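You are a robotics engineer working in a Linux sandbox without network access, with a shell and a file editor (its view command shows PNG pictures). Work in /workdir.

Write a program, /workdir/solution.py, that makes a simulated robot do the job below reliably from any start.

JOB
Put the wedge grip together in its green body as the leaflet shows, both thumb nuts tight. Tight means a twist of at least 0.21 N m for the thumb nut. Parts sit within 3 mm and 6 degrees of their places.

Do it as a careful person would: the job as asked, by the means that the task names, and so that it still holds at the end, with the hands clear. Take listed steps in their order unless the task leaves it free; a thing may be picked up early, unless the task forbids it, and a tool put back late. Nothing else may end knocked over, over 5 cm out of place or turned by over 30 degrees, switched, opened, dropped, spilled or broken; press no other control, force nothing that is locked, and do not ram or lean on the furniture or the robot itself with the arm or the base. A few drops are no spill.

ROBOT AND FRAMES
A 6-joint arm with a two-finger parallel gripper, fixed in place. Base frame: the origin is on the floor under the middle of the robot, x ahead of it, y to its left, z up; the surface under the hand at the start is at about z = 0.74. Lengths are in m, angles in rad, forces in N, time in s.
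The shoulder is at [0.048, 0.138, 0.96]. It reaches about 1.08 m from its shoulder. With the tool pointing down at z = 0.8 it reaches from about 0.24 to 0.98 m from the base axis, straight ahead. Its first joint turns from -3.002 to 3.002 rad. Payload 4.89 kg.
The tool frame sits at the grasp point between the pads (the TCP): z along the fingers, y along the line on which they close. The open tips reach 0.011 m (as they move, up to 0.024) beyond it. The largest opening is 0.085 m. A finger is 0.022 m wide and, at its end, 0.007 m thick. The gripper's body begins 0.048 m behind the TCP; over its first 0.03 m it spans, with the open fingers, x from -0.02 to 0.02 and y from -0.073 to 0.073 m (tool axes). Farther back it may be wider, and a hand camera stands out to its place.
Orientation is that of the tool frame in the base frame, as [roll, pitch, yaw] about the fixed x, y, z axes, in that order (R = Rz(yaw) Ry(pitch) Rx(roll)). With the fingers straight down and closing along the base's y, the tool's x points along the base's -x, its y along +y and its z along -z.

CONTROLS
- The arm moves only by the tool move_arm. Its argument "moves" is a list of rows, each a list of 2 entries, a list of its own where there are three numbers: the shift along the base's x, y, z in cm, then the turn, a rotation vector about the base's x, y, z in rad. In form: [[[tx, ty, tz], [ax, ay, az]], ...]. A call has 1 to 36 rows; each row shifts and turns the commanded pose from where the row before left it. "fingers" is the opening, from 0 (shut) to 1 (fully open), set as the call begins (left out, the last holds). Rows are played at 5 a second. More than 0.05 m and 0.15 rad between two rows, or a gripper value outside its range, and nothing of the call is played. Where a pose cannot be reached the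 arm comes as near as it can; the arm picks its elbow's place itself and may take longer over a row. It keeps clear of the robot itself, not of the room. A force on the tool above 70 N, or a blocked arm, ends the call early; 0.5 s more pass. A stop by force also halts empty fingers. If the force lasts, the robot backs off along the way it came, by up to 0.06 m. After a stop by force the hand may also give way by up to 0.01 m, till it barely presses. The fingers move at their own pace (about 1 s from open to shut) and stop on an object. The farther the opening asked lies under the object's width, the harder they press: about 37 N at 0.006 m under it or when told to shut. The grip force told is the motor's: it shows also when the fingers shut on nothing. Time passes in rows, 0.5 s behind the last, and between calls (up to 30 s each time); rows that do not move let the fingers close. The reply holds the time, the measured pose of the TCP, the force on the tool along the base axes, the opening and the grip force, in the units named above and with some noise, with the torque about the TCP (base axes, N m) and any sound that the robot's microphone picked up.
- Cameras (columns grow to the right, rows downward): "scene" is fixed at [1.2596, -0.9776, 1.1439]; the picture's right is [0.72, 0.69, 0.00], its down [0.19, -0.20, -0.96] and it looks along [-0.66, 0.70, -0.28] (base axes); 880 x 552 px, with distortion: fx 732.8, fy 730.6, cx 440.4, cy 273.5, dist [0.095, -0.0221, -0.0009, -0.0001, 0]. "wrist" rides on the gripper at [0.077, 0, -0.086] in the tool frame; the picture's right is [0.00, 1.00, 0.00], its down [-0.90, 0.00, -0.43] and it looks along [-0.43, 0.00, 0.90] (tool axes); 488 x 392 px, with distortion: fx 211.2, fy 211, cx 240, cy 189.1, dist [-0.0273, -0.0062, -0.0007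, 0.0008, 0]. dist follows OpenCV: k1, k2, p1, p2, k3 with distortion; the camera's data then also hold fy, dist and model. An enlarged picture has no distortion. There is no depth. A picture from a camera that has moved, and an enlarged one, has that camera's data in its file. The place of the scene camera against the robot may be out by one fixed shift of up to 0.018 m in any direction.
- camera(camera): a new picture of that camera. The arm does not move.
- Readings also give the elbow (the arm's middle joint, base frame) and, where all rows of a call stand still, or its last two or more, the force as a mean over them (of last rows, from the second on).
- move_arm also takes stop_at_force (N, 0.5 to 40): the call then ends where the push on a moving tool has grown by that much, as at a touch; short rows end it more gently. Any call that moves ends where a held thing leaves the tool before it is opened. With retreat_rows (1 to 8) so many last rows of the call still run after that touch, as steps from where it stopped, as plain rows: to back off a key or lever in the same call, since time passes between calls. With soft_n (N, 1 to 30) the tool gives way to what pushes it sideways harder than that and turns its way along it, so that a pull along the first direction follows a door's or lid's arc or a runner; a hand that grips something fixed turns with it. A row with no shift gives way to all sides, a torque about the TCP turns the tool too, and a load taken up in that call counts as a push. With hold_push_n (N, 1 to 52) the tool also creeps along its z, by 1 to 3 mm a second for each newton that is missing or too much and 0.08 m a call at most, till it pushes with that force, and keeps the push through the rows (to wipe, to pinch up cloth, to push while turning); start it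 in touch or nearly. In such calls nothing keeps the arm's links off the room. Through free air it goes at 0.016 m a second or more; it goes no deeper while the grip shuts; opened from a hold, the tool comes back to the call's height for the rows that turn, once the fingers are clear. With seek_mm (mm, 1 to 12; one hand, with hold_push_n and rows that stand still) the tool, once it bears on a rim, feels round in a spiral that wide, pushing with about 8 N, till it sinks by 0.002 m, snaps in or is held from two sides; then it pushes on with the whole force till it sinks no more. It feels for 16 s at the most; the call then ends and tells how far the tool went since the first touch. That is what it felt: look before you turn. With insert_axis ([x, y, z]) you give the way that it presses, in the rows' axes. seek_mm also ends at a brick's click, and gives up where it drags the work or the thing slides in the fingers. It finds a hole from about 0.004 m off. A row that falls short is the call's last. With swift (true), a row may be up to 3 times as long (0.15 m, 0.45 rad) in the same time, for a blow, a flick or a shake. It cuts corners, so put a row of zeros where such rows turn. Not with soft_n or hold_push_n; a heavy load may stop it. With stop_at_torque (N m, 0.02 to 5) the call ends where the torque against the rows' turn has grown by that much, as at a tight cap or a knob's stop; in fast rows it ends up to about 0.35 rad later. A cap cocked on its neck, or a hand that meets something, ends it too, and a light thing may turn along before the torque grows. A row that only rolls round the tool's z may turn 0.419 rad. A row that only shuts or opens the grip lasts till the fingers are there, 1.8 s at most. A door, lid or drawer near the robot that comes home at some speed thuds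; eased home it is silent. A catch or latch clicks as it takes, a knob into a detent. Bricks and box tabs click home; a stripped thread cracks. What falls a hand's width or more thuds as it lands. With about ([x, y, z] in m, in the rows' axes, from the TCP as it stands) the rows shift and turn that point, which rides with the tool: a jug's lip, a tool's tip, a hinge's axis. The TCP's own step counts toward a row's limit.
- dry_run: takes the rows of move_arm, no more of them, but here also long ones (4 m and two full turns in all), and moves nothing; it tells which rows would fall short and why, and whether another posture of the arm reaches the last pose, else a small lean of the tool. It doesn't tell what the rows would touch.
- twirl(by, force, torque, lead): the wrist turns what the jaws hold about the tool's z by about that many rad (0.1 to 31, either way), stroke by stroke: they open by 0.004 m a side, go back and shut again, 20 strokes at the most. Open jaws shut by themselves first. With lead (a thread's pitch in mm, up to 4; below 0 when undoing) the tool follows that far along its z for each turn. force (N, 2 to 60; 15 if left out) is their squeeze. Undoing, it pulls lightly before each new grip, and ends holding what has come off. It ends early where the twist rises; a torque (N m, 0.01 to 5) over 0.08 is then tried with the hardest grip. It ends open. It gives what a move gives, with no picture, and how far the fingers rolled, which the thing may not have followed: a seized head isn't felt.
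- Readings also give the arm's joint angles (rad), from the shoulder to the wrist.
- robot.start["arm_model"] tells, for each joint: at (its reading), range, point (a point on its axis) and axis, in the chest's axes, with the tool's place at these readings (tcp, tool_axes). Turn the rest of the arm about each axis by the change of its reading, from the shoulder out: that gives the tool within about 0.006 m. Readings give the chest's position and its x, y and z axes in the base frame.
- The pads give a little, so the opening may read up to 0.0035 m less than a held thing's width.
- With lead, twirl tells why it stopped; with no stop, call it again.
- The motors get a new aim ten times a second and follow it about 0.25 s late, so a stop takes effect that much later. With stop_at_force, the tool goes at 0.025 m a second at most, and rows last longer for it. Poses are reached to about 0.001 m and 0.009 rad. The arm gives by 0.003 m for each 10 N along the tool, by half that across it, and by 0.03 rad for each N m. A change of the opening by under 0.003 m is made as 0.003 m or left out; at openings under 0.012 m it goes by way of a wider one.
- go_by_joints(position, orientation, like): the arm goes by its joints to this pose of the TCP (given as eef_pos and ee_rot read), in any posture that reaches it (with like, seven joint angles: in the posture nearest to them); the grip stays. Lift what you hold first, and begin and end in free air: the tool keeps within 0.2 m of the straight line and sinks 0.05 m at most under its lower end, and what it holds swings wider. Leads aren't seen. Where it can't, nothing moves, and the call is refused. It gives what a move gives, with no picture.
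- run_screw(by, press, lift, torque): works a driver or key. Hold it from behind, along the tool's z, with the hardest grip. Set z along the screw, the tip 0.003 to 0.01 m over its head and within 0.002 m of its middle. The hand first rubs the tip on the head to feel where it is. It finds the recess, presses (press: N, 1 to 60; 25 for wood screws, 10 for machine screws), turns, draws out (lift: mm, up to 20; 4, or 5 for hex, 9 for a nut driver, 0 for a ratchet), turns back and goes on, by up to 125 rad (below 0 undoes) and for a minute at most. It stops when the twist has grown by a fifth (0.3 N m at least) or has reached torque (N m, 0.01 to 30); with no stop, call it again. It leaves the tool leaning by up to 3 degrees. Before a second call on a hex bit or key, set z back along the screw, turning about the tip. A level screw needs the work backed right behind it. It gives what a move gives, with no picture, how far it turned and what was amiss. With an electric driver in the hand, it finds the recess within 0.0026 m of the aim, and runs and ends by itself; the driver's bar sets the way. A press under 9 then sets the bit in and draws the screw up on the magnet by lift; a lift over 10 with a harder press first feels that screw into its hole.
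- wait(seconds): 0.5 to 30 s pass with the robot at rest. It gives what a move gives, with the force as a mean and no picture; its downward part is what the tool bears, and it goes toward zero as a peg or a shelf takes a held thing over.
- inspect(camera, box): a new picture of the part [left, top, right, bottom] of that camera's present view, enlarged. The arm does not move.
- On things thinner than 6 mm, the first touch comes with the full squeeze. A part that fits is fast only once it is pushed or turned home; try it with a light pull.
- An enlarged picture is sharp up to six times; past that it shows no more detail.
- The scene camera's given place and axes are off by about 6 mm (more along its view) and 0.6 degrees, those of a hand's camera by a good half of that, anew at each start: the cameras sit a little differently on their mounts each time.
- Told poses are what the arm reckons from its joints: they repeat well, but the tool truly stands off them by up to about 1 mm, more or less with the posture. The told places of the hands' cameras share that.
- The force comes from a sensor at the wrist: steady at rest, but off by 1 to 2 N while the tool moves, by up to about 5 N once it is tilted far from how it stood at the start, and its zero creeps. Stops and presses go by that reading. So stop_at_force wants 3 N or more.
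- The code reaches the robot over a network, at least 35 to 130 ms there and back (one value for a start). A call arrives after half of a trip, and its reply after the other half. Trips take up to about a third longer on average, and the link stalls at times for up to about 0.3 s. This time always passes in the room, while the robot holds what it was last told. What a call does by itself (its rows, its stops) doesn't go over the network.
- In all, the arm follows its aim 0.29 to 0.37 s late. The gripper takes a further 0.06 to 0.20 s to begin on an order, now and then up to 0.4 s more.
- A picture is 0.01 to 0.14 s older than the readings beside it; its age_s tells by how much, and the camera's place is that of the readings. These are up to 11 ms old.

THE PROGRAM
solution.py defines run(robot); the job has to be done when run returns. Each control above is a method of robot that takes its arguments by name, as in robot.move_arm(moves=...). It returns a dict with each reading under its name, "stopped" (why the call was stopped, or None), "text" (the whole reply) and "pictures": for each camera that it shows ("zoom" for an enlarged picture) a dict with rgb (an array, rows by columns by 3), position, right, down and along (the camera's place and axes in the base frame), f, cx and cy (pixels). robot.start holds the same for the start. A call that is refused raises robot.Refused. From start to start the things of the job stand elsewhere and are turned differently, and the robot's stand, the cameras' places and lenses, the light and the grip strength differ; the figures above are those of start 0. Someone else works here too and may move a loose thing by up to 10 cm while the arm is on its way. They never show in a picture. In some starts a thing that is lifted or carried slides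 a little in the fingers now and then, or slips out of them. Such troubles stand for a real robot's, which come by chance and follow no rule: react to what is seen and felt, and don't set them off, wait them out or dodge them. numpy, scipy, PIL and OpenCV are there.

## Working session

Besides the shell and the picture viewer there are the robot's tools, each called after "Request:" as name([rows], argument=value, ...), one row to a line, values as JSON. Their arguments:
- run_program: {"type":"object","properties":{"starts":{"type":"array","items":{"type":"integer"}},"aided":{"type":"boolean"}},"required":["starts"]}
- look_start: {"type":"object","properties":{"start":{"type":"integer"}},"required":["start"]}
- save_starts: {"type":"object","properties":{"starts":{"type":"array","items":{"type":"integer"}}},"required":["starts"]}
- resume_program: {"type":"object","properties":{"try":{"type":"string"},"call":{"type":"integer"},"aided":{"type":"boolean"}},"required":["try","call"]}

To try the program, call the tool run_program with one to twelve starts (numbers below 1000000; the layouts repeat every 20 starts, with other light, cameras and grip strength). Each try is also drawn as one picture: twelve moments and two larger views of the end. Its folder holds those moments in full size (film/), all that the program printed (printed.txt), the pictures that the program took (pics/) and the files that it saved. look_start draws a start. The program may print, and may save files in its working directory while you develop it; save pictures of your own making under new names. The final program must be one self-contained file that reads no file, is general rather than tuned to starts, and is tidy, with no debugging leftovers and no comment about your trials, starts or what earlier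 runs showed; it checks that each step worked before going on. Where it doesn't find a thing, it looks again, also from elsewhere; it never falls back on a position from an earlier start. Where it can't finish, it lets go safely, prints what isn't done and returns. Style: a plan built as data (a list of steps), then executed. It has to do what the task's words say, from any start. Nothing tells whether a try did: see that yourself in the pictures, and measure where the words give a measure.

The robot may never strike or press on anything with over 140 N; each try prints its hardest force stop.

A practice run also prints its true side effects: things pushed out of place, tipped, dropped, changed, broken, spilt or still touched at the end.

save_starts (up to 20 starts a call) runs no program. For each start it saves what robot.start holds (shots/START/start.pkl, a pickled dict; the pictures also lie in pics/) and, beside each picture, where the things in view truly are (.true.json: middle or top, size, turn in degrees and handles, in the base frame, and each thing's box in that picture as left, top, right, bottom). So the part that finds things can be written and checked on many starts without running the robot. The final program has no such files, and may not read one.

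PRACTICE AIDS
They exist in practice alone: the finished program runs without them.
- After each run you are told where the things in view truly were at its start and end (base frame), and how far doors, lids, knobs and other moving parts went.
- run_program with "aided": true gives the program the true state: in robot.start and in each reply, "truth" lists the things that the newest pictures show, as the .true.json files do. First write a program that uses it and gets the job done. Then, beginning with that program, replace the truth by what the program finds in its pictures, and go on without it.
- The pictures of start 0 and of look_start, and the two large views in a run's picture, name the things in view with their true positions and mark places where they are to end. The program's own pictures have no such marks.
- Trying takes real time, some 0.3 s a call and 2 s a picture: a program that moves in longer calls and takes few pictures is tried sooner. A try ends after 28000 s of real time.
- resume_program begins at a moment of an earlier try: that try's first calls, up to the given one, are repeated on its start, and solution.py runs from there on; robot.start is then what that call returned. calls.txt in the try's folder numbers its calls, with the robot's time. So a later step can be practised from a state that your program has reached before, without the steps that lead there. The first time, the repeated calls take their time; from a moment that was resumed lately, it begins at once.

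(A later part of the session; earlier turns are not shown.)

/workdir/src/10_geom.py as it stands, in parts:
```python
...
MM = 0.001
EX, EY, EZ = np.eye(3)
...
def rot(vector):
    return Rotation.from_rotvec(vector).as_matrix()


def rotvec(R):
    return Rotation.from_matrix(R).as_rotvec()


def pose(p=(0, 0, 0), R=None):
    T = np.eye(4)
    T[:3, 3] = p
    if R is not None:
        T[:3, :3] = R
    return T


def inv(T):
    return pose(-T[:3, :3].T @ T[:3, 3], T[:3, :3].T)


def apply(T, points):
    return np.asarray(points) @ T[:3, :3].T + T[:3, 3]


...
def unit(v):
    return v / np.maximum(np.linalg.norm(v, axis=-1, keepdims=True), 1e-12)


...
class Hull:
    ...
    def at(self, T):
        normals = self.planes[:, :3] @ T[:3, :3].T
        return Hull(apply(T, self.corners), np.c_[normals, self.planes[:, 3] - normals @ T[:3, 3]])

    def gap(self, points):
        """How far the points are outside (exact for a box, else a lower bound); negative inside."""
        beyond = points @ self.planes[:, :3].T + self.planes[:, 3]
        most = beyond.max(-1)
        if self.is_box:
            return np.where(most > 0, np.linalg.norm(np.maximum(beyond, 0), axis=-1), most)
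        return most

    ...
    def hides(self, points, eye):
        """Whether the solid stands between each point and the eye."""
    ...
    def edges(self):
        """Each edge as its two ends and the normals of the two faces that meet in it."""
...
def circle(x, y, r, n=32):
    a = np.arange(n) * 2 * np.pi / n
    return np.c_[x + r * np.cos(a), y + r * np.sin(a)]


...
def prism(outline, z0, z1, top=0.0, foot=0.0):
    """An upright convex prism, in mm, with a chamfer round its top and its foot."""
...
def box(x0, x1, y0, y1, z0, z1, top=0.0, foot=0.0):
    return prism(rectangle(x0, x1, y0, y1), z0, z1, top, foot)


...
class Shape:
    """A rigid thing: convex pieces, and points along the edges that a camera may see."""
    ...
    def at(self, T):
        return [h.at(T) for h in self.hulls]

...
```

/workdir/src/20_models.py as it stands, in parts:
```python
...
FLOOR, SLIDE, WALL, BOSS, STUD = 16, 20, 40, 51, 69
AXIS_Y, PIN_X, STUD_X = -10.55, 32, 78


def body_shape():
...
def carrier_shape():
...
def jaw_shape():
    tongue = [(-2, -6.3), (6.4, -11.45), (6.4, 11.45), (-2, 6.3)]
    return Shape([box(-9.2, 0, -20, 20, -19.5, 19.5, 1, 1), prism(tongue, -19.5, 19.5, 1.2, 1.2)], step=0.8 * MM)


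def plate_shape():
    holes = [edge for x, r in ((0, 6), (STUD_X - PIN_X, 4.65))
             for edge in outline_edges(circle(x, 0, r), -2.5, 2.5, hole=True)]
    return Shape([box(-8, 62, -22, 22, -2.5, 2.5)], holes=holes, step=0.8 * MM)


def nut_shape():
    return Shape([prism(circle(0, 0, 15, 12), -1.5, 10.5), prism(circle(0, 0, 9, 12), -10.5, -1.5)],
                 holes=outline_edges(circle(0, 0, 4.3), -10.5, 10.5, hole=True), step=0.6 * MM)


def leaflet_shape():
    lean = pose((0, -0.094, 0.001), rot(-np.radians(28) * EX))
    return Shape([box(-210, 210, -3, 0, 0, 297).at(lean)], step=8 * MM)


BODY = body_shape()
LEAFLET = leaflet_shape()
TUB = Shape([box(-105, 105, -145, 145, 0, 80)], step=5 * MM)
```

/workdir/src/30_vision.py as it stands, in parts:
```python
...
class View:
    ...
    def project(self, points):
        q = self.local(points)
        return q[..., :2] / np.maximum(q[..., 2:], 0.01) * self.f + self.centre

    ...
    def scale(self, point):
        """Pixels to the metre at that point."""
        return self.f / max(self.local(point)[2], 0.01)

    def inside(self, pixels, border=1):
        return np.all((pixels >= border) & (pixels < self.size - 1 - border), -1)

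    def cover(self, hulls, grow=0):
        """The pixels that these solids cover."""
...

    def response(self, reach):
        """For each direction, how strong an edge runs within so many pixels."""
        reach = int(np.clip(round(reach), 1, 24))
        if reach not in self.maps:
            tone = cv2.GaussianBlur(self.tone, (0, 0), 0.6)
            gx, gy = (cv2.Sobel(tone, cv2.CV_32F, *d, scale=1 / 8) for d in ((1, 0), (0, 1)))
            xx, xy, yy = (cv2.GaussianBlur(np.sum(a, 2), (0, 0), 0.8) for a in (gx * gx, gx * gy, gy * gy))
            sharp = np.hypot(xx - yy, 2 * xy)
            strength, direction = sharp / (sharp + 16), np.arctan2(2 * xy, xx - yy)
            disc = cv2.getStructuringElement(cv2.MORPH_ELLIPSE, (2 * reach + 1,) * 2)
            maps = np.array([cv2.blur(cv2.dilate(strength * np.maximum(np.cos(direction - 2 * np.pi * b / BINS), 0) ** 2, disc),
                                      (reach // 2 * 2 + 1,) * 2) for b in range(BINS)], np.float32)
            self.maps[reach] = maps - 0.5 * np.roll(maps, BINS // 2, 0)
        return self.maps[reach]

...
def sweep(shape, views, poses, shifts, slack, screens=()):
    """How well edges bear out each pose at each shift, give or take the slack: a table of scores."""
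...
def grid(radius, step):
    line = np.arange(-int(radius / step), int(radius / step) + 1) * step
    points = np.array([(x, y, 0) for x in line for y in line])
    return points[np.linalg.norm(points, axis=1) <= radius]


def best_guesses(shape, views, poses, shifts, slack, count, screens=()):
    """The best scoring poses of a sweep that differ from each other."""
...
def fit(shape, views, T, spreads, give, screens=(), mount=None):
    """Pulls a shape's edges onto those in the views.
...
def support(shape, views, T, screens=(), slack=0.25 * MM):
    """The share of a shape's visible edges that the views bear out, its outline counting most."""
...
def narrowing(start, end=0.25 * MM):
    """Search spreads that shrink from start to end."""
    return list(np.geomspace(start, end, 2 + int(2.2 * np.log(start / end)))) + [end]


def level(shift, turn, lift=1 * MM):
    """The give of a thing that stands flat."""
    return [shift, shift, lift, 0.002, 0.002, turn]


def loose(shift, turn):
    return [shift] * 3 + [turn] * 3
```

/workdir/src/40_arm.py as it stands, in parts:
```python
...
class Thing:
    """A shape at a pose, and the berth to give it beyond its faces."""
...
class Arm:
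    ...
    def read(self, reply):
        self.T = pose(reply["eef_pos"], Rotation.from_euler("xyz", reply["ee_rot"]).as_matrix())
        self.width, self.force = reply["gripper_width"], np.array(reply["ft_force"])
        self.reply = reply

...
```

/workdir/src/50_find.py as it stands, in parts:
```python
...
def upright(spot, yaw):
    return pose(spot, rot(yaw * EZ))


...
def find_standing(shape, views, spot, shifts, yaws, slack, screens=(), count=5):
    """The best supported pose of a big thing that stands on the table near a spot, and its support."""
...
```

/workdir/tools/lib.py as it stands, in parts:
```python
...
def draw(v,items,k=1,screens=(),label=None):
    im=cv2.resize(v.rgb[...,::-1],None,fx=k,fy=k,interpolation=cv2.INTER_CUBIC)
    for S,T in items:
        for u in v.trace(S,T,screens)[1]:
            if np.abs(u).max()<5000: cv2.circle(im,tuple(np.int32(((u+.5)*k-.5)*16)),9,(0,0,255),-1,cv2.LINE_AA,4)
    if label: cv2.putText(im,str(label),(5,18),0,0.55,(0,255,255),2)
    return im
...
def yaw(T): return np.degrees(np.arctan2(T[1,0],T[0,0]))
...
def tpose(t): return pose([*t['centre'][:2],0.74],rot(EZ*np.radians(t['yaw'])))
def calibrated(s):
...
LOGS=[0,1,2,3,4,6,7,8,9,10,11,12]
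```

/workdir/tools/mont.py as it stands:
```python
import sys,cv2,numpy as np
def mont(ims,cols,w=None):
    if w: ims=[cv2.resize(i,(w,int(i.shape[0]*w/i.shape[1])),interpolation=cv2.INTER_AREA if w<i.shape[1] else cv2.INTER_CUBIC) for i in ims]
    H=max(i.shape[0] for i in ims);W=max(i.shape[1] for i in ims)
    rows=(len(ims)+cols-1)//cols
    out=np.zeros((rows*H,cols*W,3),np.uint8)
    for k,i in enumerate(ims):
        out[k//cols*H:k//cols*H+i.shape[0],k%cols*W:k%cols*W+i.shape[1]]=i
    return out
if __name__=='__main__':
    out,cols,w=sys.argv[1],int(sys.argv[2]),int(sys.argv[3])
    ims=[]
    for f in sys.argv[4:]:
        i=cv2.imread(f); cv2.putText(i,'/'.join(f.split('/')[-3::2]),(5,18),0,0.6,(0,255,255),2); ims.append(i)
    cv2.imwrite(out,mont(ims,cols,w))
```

View /workdir/view/a.png

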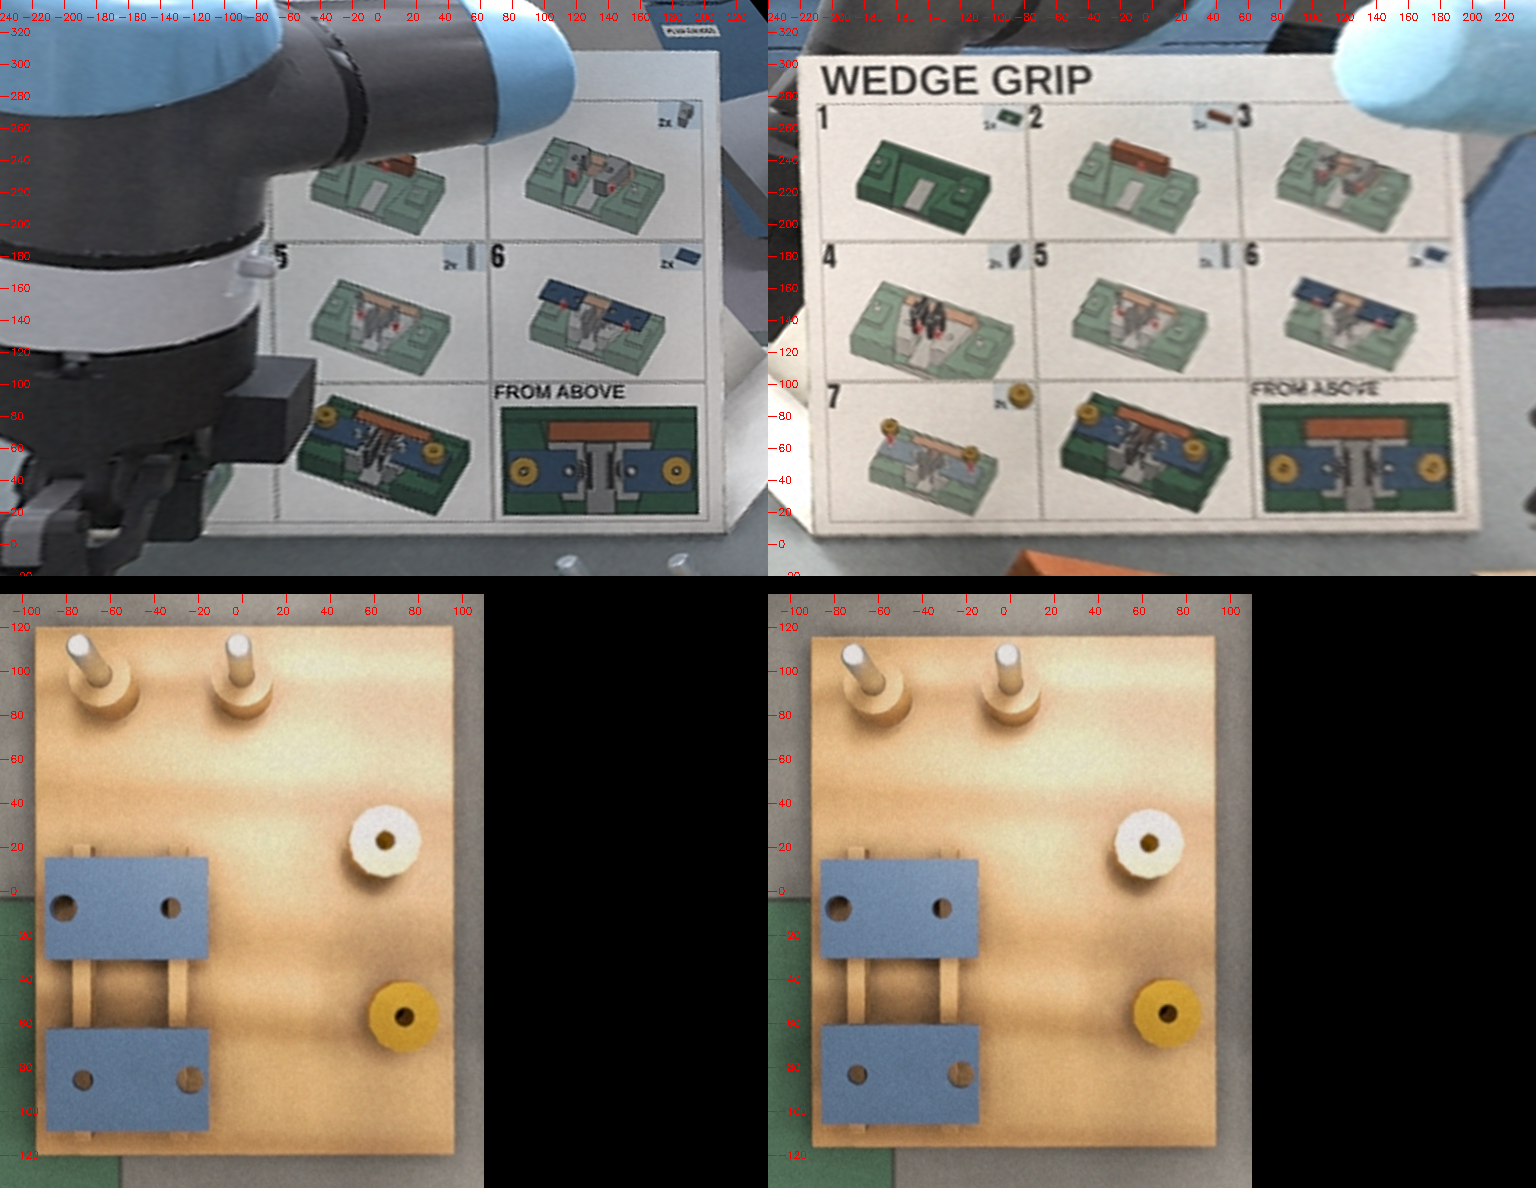

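```bash
cd /workdir; cat > tools/t_leaf2.py <<'E'
exec(open('tools/lib.py').read())
S=Shape([box(-210,210,0,1.5,0,298)],step=4*MM)
ims=[]
for s in (0,2,3,4,7,8,9,11):
    L,mounts,tr,B,B0=calibrated(s)
    T0=tpose([t for t in tr if 'leaflet' in t['name']][0])
    vs=[l['v'] for l in L if l['tag'] in('scene','full0','full1','full2','tile0','tile1')]
    T=T0@pose((0,-.096,.004),rot(-np.radians(29)*EX))
    T=fit(S,vs,T,narrowing(.006,.001),loose(.01,.03),BODY.at(B))
    R=inv(T0)@T
    print(s,(R[:3,3]*1e3).round(1),np.degrees(rotvec(R[:3,:3])).round(1),'top',(apply(R,[0,0,.298])*1e3).round(1),round(support(S,vs,T,slack=.001),2))
    if s in (3,8): ims+=[draw(l['v'],[(S,T)],1.3) for l in L if l['tag'] in ('full0','full1','full2')]
cv2.imwrite('view/a.png',mont(ims,3))
E
python tools/t_leaf2.py
```

```text
0 [ -2.1 -96.2   5.5] [-29.9  -0.1  -0.3] top [ -2.2  52.4 263.8] 0.77
2 [  0.6 -95.9   4.7] [-30.1  -0.3  -0.1] top [ -0.8  53.4 262.6] 0.83
3 [ -0.6 -97.1   5.1] [-30.5   0.3   0.5] top [ -0.   54.  261.9] 0.77
4 [  1.3 -96.4   1.7] [-29.9  -0.4   0.2] top [ -1.2  52.  260.1] 0.74
7 [ -1.1 -95.8   3.8] [-29.5   0.3   0.4] top [ -0.2  51.  263.2] 0.71
8 [  0.1 -96.2   6. ] [-30.   -0.2  -0.1] top [ -0.6  52.8 264.1] 0.8
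9 [ -0.6 -98.1   5. ] [-30.3  -0.1  -0.1] top [ -1.   52.4 262.2] 0.79
11 [ -1.  -95.9   6. ] [-30.6  -0.1   0.1] top [ -1.8  55.8 262.6] 0.76
```

View /workdir/view/a.png

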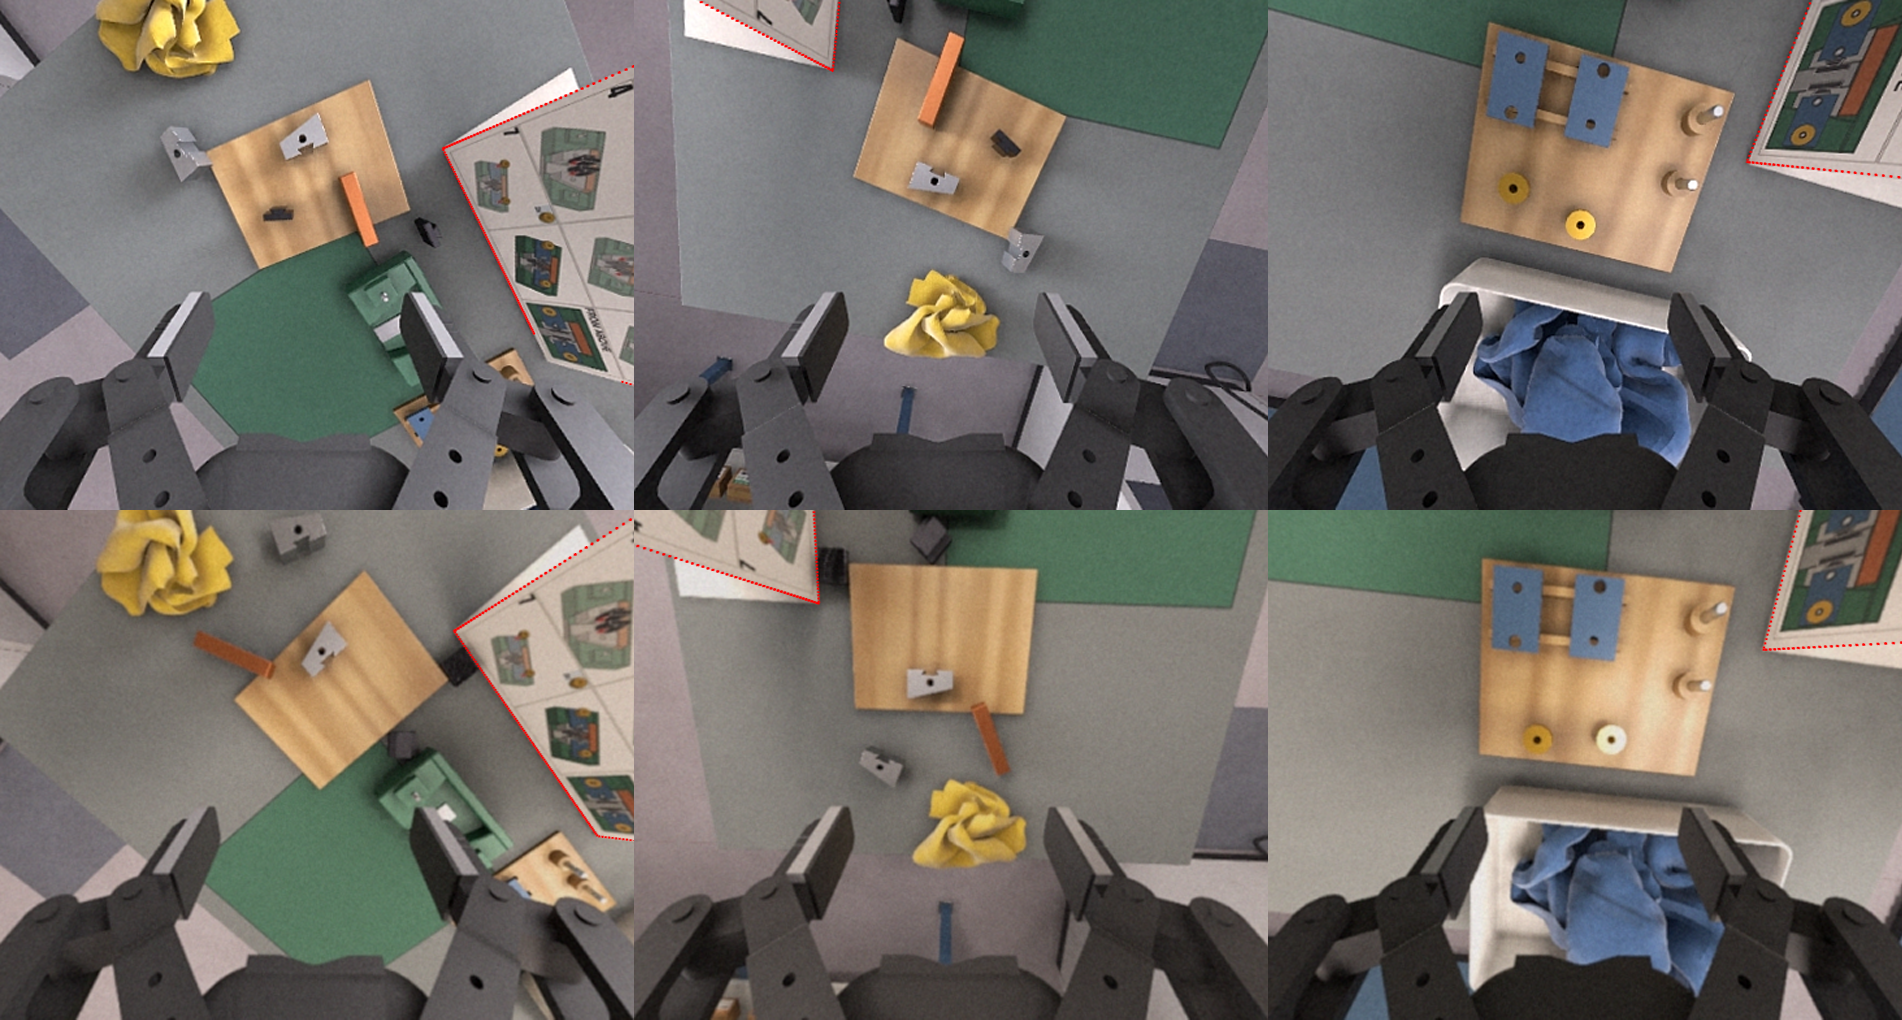

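```bash
cd /workdir; python - <<'E'
p='/workdir/src/20_models.py'; s=open(p).read()
a=s.index('def leaflet_shape')
s=s[:a]+'''def leaflet_shape():
    sheet = box(-210, 210, 0, 3, 0, 299).at(pose((0, -0.0963, 0.0053), rot(-np.radians(30) * EX)))
    return Shape([sheet, box(-210, 210, -96, 96, 0, 4)], sheet.edges(), step=3 * MM)


def pin_board_shape():
    rails = [box(x - 4, x + 4, -109, 20, BOARD, BOARD + 10) for x in (-71, -29)]
    sockets = [prism(circle(x, y, 13, 16), BOARD, BOARD + 20) for x, y in SOCKETS]
    return Shape([box(-95, 95, -120, 120, 0, BOARD)] + rails + sockets, step=2 * MM)


BODY, LEAFLET, PIN_BOARD = body_shape(), leaflet_shape(), pin_board_shape()
JAW_BOARD = Shape([box(-95, 95, -125, 125, 0, BOARD)], step=1.5 * MM)
TUB = Shape([box(-105, 105, -145, 145, 0, 80)], step=3 * MM)
'''
s=s.replace("AXIS_Y, PIN_X, STUD_X = -10.55, 32, 78\n","AXIS_Y, PIN_X, STUD_X = -10.55, 32, 78\nBOARD, SOCKETS = 8, [(-60, 90), (0, 90)]\n")
open(p,'w').write(s)
E
cat > tools/t_col.py <<'E'
exec(open('tools/lib.py').read())
from collections import defaultdict
D=defaultdict(list)
for s in LOGS:
    L,mounts,tr,B,B0=calibrated(s)
    for l in L:
        if l['tag'] not in('tile0','tile1','tile2'): continue
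        v=l['v']; full=[m for m in L if m['tag']=='full'+l['tag'][-1]][0]['v']
        px=full.project(apply(B,grid(.45,.01))); px=px[full.inside(px)].astype(int)
        px=px[~full.cover(full.hand)[px[:,1],px[:,0]]]
        c=full.rgb[px[:,1],px[:,0]].astype(float)+3; n=c[(c.max(1)/c.min(1))<1.25]; grey=np.median(n,0)
        D['grey'].append(grey)
        hand=v.cover(v.hand)
        for t in tr:
            if t['name'] in('pusher block','jaw carrier','toothed jaw','keeper plate','thumb nut','guide pin','jaw board','pin board','yellow duster'):
                P=np.array(t['centre'])
                if 'pin'==t['name'][-3:]: P=P+.015*EZ
                if 'nut' in t['name']: P=P+.008*EZ
                if 'pin board' in t['name']: P=P+.02*B[:3,0]
                r={'guide pin':.002,'thumb nut':.011}.get(t['name'],.008)
                u=v.project(P+grid(r,r/4))
                if v.inside(u).all():
                    u=u.astype(int)
                    if hand[u[:,1],u[:,0]].any(): continue
                    D[t['name']].append(np.median(v.rgb[u[:,1],u[:,0]].astype(float)+3,0)/grey)
for k,c in D.items():
    c=np.array(c); f=np.c_[c[:,1],np.log(c[:,0]/c[:,1]),np.log(c[:,2]/c[:,1])]
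    print(k,len(c),*[np.percentile(f[:,i],[0,5,50,95,100]).round(2) for i in range(3)])
E
python tools/t_col.py
```

```text
grey 75 [ 95.5 114.8 138.  163.6 172. ] [-0.06 -0.06  0.    0.04  0.04] [-0.11 -0.11 -0.05  0.02  0.02]
pusher block 36 [0.59 0.62 1.   1.53 1.62] [0.08 0.17 0.5  0.58 0.61] [-0.51 -0.5  -0.42 -0.23 -0.19]
jaw carrier 92 [0.73 0.92 1.21 1.67 1.98] [-0.04  0.01  0.04  0.08  0.12] [-0.05 -0.02  0.02  0.04  0.05]
toothed jaw 81 [0.19 0.34 0.46 0.66 0.91] [0.   0.03 0.05 0.09 0.12] [-0.01  0.03  0.07  0.11  0.12]
jaw board 58 [1.14 1.2  1.4  1.67 1.68] [0.04 0.06 0.2  0.23 0.23] [-0.35 -0.35 -0.32 -0.21 -0.17]
yellow duster 28 [1.2  1.36 1.72 2.01 2.14] [-0.03 -0.03  0.04  0.16  0.17] [-0.73 -0.65 -0.31  0.01  0.05]
guide pin 22 [1.02 1.06 1.42 1.94 1.98] [0.03 0.03 0.11 0.15 0.16] [-0.16 -0.15 -0.08  0.    0.01]
keeper plate 22 [0.78 0.89 1.09 1.25 1.37] [-0.26 -0.24 -0.21 -0.18 -0.17] [0.21 0.22 0.24 0.25 0.26]
thumb nut 22 [0.87 0.94 1.52 2.22 2.27] [-0.02 -0.02  0.26  0.3   0.31] [-1.08 -1.05 -0.95 -0.06 -0.02]
pin board 11 [1.44 1.5  1.7  1.92 1.97] [0.07 0.11 0.18 0.2  0.2 ] [-0.31 -0.31 -0.28 -0.21 -0.18]
```

```bash
cd /workdir; cat > src/25_kinds.py <<'E'


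class Kind:
    """A kind of loose part.

    turns: how many turns about z leave it the same; flip: an axis about which a half turn does;
    ups: the directions that may point up while it lies at rest, the working one first;
    tint: its colour, from brightness and from red and blue against green, all beside the table's.
    """

    def __init__(self, name, shape, turns, flip, ups, tint):
        self.name, self.shape, self.turns, self.ups, self.tint = name, shape, turns, ups, tint
        self.same = [rot(2 * np.pi * k / turns * EZ) for k in range(turns)]
        if flip is not None:
            self.same += [R @ rot(np.pi * flip) for R in self.same]

    def resting(self, R, spot):
        """The pose, turned by R, with the middle over a spot and the lowest corner at its height."""
        middle = R @ self.shape.middle
        return pose(spot - [middle[0], middle[1], (self.shape.corners @ R[2]).min()], R)

    def lies(self, up):
        """The turns about the vertical that look different with this side up."""
        R = Rotation.align_vectors([EZ], [up])[0].as_matrix()
        repeats = sum(np.allclose(S @ up, up) for S in self.same)
        step = 0.4 if self.shape.radius < 0.033 else 0.2
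        return [rot(yaw * EZ) @ R for yaw in np.linspace(0, 2 * np.pi / repeats, int(2 * np.pi / repeats / step) + 1, endpoint=False)]


def grey_tint(red, blue):
    return (np.abs(red - 0.04) < 0.13) & (np.abs(blue) < 0.16)


WEDGE = unit(np.array([60, -15.1, 0]))
PUSHER = Kind("pusher block", Shape([box(-53, 53, -10.5, 10.5, -17, 17, 1, 1)], step=MM), 2, EX, [EZ, EY],
              lambda light, red, blue: (red > 0.3) & (blue > -0.7))
CARRIER = Kind("jaw carrier", carrier_shape(), 1, None, [EZ, -EZ, EX, -WEDGE, -EY, EY],
               lambda light, red, blue: grey_tint(red, blue) & (light > 0.55))
JAW = Kind("toothed jaw", jaw_shape(), 1, EX, [EZ, EX, -EX, EY],
           lambda light, red, blue: (np.abs(red - 0.04) < 0.2) & (np.abs(blue - 0.04) < 0.2) & (light < 0.7))
PIN = Kind("guide pin", Shape([prism(circle(0, 0, 5, 24), -25, 25, 1.15, 1.15)], step=0.6 * MM), 24, EX, [EZ, EX],
           lambda light, red, blue: (np.abs(red - 0.04) < 0.15) & (np.abs(blue) < 0.2) & (light > 0.5))
PLATE = Kind("keeper plate", plate_shape(), 1, EX, [EZ],
             lambda light, red, blue: (red < -0.1) & (blue > 0.12))
NUT = Kind("thumb nut", nut_shape(), 12, None, [EZ, rot(np.pi / 12 * EZ) @ EX, -EZ],
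           lambda light, red, blue: (blue < -0.6) | (light > 1.7) & (red < 0.1))
E
python - <<'E'
p='/workdir/src/30_vision.py'; s=open(p).read()
s=s.replace('''    def response(self, reach):''','''    def sees(self, points, screens=(), border=1):
        """Which points lie in the picture with nothing before them."""
        seen = self.inside(self.project(points), border)
        for hull in self.hand + list(screens):
            seen[seen] = ~hull.hides(points[seen], self.eye)
        return seen

    def sample(self, image, points):
        pixels = np.clip(self.project(points).round(), 0, self.size - 1).astype(int)
        return image[..., pixels[:, 1], pixels[:, 0]]

    def tinted(self, tint, grey):
        """Which pixels have that colour."""
        r, g, b = np.moveaxis((cv2.blur(self.rgb, (3, 3)) + 3.0) / grey, 2, 0)
        return tint(g, np.log(r / g), np.log(b / g)).astype(np.float32)

    def response(self, reach):''')
open(p,'w').write(s)
E
cat > src/52_room.py <<'E'


def table_grey(view, spot):
    """The colour of the bare table round a spot."""
    points = spot + grid(0.45, 0.01)
    colours = view.sample(np.moveaxis(view.rgb, 2, 0), points[view.sees(points)]).T + 3.0
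    return np.median(colours[colours.max(1) / colours.min(1) <= np.percentile(colours.max(1) / colours.min(1), 30)], 0)


def best_views(views, point, screens):
    """Of the views from each place, the one that shows a point best."""
    chosen = []
    for view in sorted(views, key=lambda v: np.abs(v.project(point) / v.size - 0.5).max()):
        ring = point + grid(0.015, 0.007)
        if view.sees(ring, screens, 8).mean() > 0.4 and all(np.linalg.norm(view.eye - v.eye) > 0.02 for v in chosen):
            chosen.append(view)
    return chosen


def colour_share(kind, views, T, screens, grey):
    """How much of a part has its kind's colour, in the view where most has."""
    shares = [0.0]
    for view in views:
        inner = cv2.erode(view.cover(kind.shape.at(T)).astype(np.uint8), np.ones((3, 3))) > 0
        inner &= ~view.cover([h for h in view.hand + list(screens) if h.hides(apply(T, kind.shape.frame), view.eye).any()])
        if inner.sum() > 20:
            shares.append(view.tinted(kind.tint, grey)[inner].mean())
    return max(shares)
E
cat > tools/t_det.py <<'E'
exec(open('tools/lib.py').read())
def heights(boards,pts,table):
    z=np.full(len(pts),table)
    for b in boards:
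        for h in b.hulls:
            top=h.corners[:,2].max()
            on=h.gap(np.c_[pts[:,:2],np.full(len(pts),top-.001)])<0
            z=np.where(on,np.maximum(z,top),z)
    return z
ims=[]
for s in map(int,sys.argv[1:]):
    t0=time.time()
    L,mounts,tr,B,B0=calibrated(s); table=B[2,3]
    leaf=Thing(LEAFLET,tpose([t for t in tr if 'leaflet' in t['name']][0])) if s!=12 else Thing(LEAFLET,upright((.374,.17,.74),np.radians(136)))
    screens=BODY.at(B)+leaf.hulls
    views=[l['v'] for l in L if l['tag'] in('tile0','tile1')]
    full=[l['v'] for l in L if l['tag'] in('full0','full1')]
    grey=table_grey(full[0],B[:3,3])
    Y=np.radians(yaw(B))
    J,sj=find_standing(JAW_BOARD,full,apply(B,[-.255,0,0]),grid(.15,.008),Y+np.radians(np.arange(-90,90,5)),.006,screens)
    J=fit(JAW_BOARD,views,J,narrowing(.003),level(.01,.05),screens)
    print(s,'board',J[:3,3],round(yaw(J),1),round(sj,2),grey,[ (t['centre'],t['yaw']) for t in tr if t['name']=='jaw board'])
    boards=[Thing(JAW_BOARD,J)]
    items=[]
    for kind,n,ups in ((PUSHER,1,2),(JAW,2,3),(CARRIER,2,2)):
        t=time.time()
        spots=apply(B,[-.3,0,0])+grid(.36,.004); spots[:,2]=heights(boards,spots,table)
        free=np.min([h.gap(spots+.005*EZ) for h in screens],0)>.004
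        spots=spots[free]; likely=np.zeros(len(spots),bool)
        for v in views:
            P=spots+.015*EZ; k=v.scale(P.mean(0))
            tint=cv2.blur(v.tinted(kind.tint,grey),(int(.014*k)|1,)*2)
            R=v.response(.025*k); busy=np.minimum(R,np.roll(R,4,0)).max(0)
            ok=(v.sample(tint,P)>.45)&(v.sample(busy,P)>(.15 if kind is not PUSHER else -1))
            ok[ok]=v.sees(P[ok],screens); likely|=ok
        spots=spots[likely]
        cells=np.c_[np.floor(spots[:,:2]/.07),(spots[:,2]*1000).round()]
        cand=[]
        for c in np.unique(cells,axis=0):
            sp=spots[(cells==c).all(1)]; mid=sp.mean(0)
            vs=best_views(views,mid+.015*EZ,screens)
            if not vs: continue
            poses=[kind.resting(R,mid) for up in kind.ups[:ups] for R in kind.lies(up)]
            sc=sweep(kind.shape,vs,poses,sp-mid,.003,screens)
            i,j=np.unravel_index(sc.argmax(),sc.shape)
            cand.append((sc.max(),sp[j],vs))
        cand.sort(key=lambda c:-c[0]); t1=time.time()
        res=[]
        for sc,sp,vs in cand[:n+5]:
            if any(np.linalg.norm(sp-r[3])<.015 for r in res): continue
            poses=[kind.resting(R,sp) for up in kind.ups[:ups] for R in kind.lies(up)]
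            best=[]
            for g in best_guesses(kind.shape,vs,poses,grid(.012,.002),.002,6,screens):
                T=fit(kind.shape,vs,g,narrowing(.003,.0005),[.01,.01,.002,.05,.05,.3],screens)
                best.append((support(kind.shape,vs,T,screens,.0005),T))
            su,T=max(best,key=lambda b:b[0]); c=apply(T,kind.shape.middle)
            err=min(np.linalg.norm(c-t['centre']) for t in tr if t['name']==kind.name)
            res.append((su,T,sc,sp,err,colour_share(kind,vs,T,screens,grey),len(vs)))
        res.sort(key=lambda r:-r[0])
        print('  ',kind.name,len(spots),len(cand),'t',round(t1-t,1),round(time.time()-t1,1),' | '.join(f'su{r[0]:.2f} sw{r[2]:.2f} col{r[5]:.2f} e{r[4]*1e3:.0f} v{r[6]}' for r in res[:4]))
        items+=[(kind.shape,r[1]) for r in res[:n]]
    ims.append(draw(full[0],items+[(JAW_BOARD,J)],1.3))
cv2.imwrite('view/a.png',mont(ims,3))
E
python tools/t_det.py 0 1 2 3 4 6 > /tmp/a.txt & python tools/t_det.py 7 8 9 10 11 12; wait; cat /tmp/a.txt
```

```text
7 board [ 0.581  -0.356   0.7392] 87.4 0.84 [153. 154. 143.] [([0.58, -0.356, 0.744], 87.0)]
   pusher block 185 7 t 2.0 2.2 su0.79 sw0.75 col0.77 e2 v2 | su0.52 sw0.39 col0.65 e16 v2 | su0.43 sw0.23 col0.56 e32 v2 | su0.43 sw0.35 col0.47 e42 v2
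   toothed jaw 876 20 t 1.5 1.5 su0.82 sw0.56 col0.98 e2 v2 | su0.80 sw0.63 col1.00 e2 v2 | su0.53 sw0.50 col1.00 e203 v2 | su0.46 sw0.46 col0.16 e94 v2
   jaw carrier 4434 70 t 9.9 2.2 su0.86 sw0.68 col0.96 e1 v2 | su0.83 sw0.65 col0.97 e1 v2 | su0.58 sw0.54 col0.16 e270 v1 | su0.47 sw0.41 col0.19 e209 v2
8 board [ 0.5906 -0.4533  0.7405] 90.1 0.95 [132. 128. 122.] [([0.59, -0.455, 0.744], 90.0)]
   pusher block 189 6 t 1.9 1.8 su0.78 sw0.71 col1.00 e4 v2 | su0.53 sw0.39 col0.88 e18 v2 | su0.52 sw0.38 col0.79 e29 v2 | su0.49 sw0.45 col0.70 e37 v2
   toothed jaw 590 17 t 1.3 2.4 su0.69 sw0.62 col1.00 e2 v2 | su0.67 sw0.63 col0.96 e1 v2 | su0.47 sw0.41 col0.33 e282 v2 | su0.45 sw0.45 col0.97 e63 v2
   jaw carrier 4255 67 t 9.5 2.1 su0.89 sw0.71 col0.96 e1 v2 | su0.75 sw0.58 col0.96 e1 v2 | su0.46 sw0.41 col0.24 e104 v2 | su0.40 sw0.43 col0.96 e137 v2
9 board [0.846  0.2022 0.7392] 135.0 0.86 [114. 116. 112.] [([0.845, 0.202, 0.744], 135.0)]
   pusher block 189 3 t 0.9 0.5 su0.85 sw0.68 col0.75 e2 v1 | su0.67 sw0.45 col0.70 e12 v1
   toothed jaw 862 27 t 1.1 0.7 su0.81 sw0.59 col0.58 e2 v1 | su0.76 sw0.55 col0.66 e1 v1 | su0.55 sw0.54 col0.17 e107 v1 | su0.47 sw0.45 col0.38 e157 v1
   jaw carrier 3726 64 t 5.1 1.3 su0.86 sw0.65 col0.96 e2 v1 | su0.84 sw0.67 col0.95 e2 v1 | su0.46 sw0.53 col0.23 e131 v1 | su0.43 sw0.51 col0.41 e148 v1
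10 board [0.8097 0.0947 0.7396] 135.0 0.97 [147. 155. 154.] [([0.81, 0.095, 0.744], 135.0)]
   pusher block 283 4 t 0.9 1.0 su0.78 sw0.70 col0.96 e4 v1 | su0.69 sw0.44 col0.96 e5 v1 | su0.49 sw0.39 col0.12 e34 v1 | su0.48 sw0.16 col0.60 e47 v1
   toothed jaw 741 26 t 1.1 1.3 su0.88 sw0.65 col0.85 e1 v1 | su0.68 sw0.57 col1.00 e6 v1 | su0.67 sw0.56 col0.99 e5 v1 | su0.58 sw0.49 col0.17 e201 v1
   jaw carrier 3702 53 t 4.3 1.1 su0.90 sw0.62 col0.96 e1 v1 | su0.85 sw0.63 col0.95 e1 v1 | su0.57 sw0.47 col0.04 e129 v1 | su0.57 sw0.51 col0.21 e127 v1
11 board [0.8471 0.2345 0.7388] 147.0 0.97 [140. 141. 131.] [([0.847, 0.234, 0.744], 147.0)]
   pusher block 194 4 t 0.9 0.8 su0.82 sw0.71 col0.87 e1 v1 | su0.64 sw0.50 col0.87 e5 v1 | su0.57 sw0.49 col0.48 e37 v1 | su0.36 sw0.30 col0.51 e44 v1
   toothed jaw 375 10 t 0.5 1.1 su0.79 sw0.59 col1.00 e2 v1 | su0.66 sw0.71 col0.93 e5 v1 | su0.60 sw0.42 col0.92 e24 v1 | su0.57 sw0.44 col0.79 e85 v1
   jaw carrier 3547 60 t 4.6 1.6 su0.89 sw0.64 col0.96 e2 v1 | su0.79 sw0.63 col0.73 e1 v1 | su0.54 sw0.44 col0.91 e192 v1 | su0.50 sw0.36 col0.43 e175 v1
12 board [0.7386 0.1653 0.7389] 135.1 0.84 [144. 139. 135.] [([0.739, 0.166, 0.744], 135.0)]
   pusher block 217 8 t 2.0 1.3 su0.81 sw0.78 col0.78 e2 v2 | su0.81 sw0.58 col0.78 e5 v2 | su0.49 sw0.35 col0.53 e50 v2
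   toothed jaw 282 11 t 0.9 1.8 su0.88 sw0.54 col0.95 e1 v2 | su0.87 sw0.57 col1.00 e1 v2 | su0.54 sw0.37 col0.25 e117 v2 | su0.43 sw0.46 col0.69 e224 v2
   jaw carrier 4510 74 t 10.4 2.1 su0.88 sw0.68 col0.96 e2 v2 | su0.82 sw0.68 col0.97 e1 v2 | su0.53 sw0.48 col0.03 e217 v2 | su0.49 sw0.47 col0.19 e224 v2
0 board [ 0.5995 -0.5039  0.7385] 91.7 0.97 [126. 126. 124.] [([0.599, -0.505, 0.744], 91.0)]
   pusher block 198 3 t 0.8 0.6 su0.80 sw0.67 col0.97 e2 v1 | su0.59 sw0.40 col0.87 e14 v1 | su0.36 sw0.32 col0.54 e43 v1
   toothed jaw 573 15 t 0.7 0.6 su0.80 sw0.55 col0.97 e2 v1 | su0.76 sw0.59 col0.66 e1 v1 | su0.33 sw0.44 col0.85 e287 v1
   jaw carrier 3988 59 t 4.6 1.4 su0.85 sw0.61 col0.96 e1 v1 | su0.53 sw0.39 col0.68 e169 v1 | su0.50 sw0.45 col0.19 e218 v1 | su0.45 sw0.43 col0.11 e196 v1
1 board [0.8499 0.1307 0.7392] 142.5 0.94 [134. 138. 135.] [([0.849, 0.131, 0.744], 142.0)]
   pusher block 203 6 t 0.9 0.8 su0.79 sw0.74 col0.59 e3 v1 | su0.46 sw0.23 col0.44 e34 v1 | su0.46 sw0.35 col0.04 e124 v1 | su0.38 sw0.28 col0.14 e202 v1
   toothed jaw 506 20 t 0.7 0.8 su0.76 sw0.47 col0.72 e8 v1 | su0.75 sw0.49 col0.58 e2 v1 | su0.75 sw0.64 col0.72 e3 v1 | su0.43 sw0.48 col0.34 e69 v1
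   jaw carrier 3490 66 t 5.0 1.3 su0.90 sw0.63 col0.95 e1 v1 | su0.84 sw0.41 col0.95 e7 v1 | su0.83 sw0.67 col0.96 e2 v1 | su0.49 sw0.50 col0.17 e217 v1
2 board [ 0.5894 -0.4047  0.7391] 90.1 0.96 [181. 177. 159.] [([0.59, -0.405, 0.744], 90.0)]
   pusher block 317 8 t 1.0 1.2 su0.82 sw0.73 col0.98 e1 v1 | su0.60 sw0.43 col0.80 e21 v1 | su0.57 sw0.35 col0.69 e35 v1 | su0.45 sw0.32 col0.80 e51 v1
   toothed jaw 959 24 t 1.0 1.2 su0.84 sw0.60 col1.00 e1 v1 | su0.83 sw0.61 col0.58 e1 v1 | su0.54 sw0.48 col0.99 e210 v1 | su0.53 sw0.42 col0.53 e209 v1
   jaw carrier 3454 60 t 4.4 1.2 su0.86 sw0.58 col0.95 e0 v1 | su0.79 sw0.60 col0.95 e2 v1 | su0.49 sw0.49 col0.36 e244 v1 | su0.48 sw0.48 col0.31 e221 v1
3 board [0.7641 0.1726 0.7391] 123.7 0.76 [134. 135. 138.] [([0.764, 0.172, 0.744], 124.0)]
   pusher block 206 4 t 1.7 1.7 su0.76 sw0.79 col0.97 e2 v2 | su0.62 sw0.51 col0.99 e2 v2 | su0.55 sw0.51 col0.87 e14 v2 | su0.51 sw0.44 col0.80 e26 v2
   toothed jaw 553 17 t 1.3 2.1 su0.83 sw0.67 col0.96 e1 v2 | su0.81 sw0.54 col0.72 e1 v2 | su0.53 sw0.42 col0.08 e214 v2 | su0.53 sw0.42 col0.39 e236 v2
   jaw carrier 4784 72 t 10.1 2.1 su0.89 sw0.69 col0.95 e1 v2 | su0.74 sw0.66 col0.98 e1 v2 | su0.59 sw0.51 col0.15 e190 v2 | su0.42 sw0.49 col0.65 e241 v2
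4 board [0.8099 0.1664 0.7386] 135.0 0.97 [148. 153. 153.] [([0.81, 0.166, 0.744], 135.0)]
   pusher block 113 4 t 0.9 0.5 su0.85 sw0.67 col0.41 e1 v1 | su0.63 sw0.41 col0.36 e15 v1
   toothed jaw 489 10 t 0.5 1.1 su0.62 sw0.52 col0.87 e1 v1 | su0.60 sw0.48 col0.92 e304 v1 | su0.59 sw0.56 col0.85 e12 v1 | su0.50 sw0.43 col0.21 e192 v1
   jaw carrier 4492 67 t 5.5 1.1 su0.82 sw0.60 col0.97 e0 v1 | su0.75 sw0.58 col0.90 e1 v1 | su0.49 sw0.50 col0.63 e257 v1 | su0.46 sw0.48 col0.32 e222 v1
6 board [ 0.5873 -0.5205  0.7391] 88.2 0.95 [116. 115. 111.] [([0.588, -0.519, 0.744], 88.0)]
   pusher block 150 5 t 0.9 0.7 su0.91 sw0.69 col0.47 e2 v1 | su0.54 sw0.58 col0.46 e19 v1 | su0.37 sw0.26 col0.05 e200 v1
   toothed jaw 819 21 t 0.9 1.3 su0.89 sw0.66 col0.95 e1 v1 | su0.87 sw0.52 col0.62 e1 v1 | su0.54 sw0.42 col0.17 e88 v1 | su0.51 sw0.39 col0.19 e112 v1
   jaw carrier 4088 65 t 5.3 1.7 su0.86 sw0.63 col0.96 e2 v1 | su0.71 sw0.63 col0.98 e6 v1 | su0.56 sw0.54 col1.00 e218 v1 | su0.55 sw0.47 col0.19 e192 v1
```

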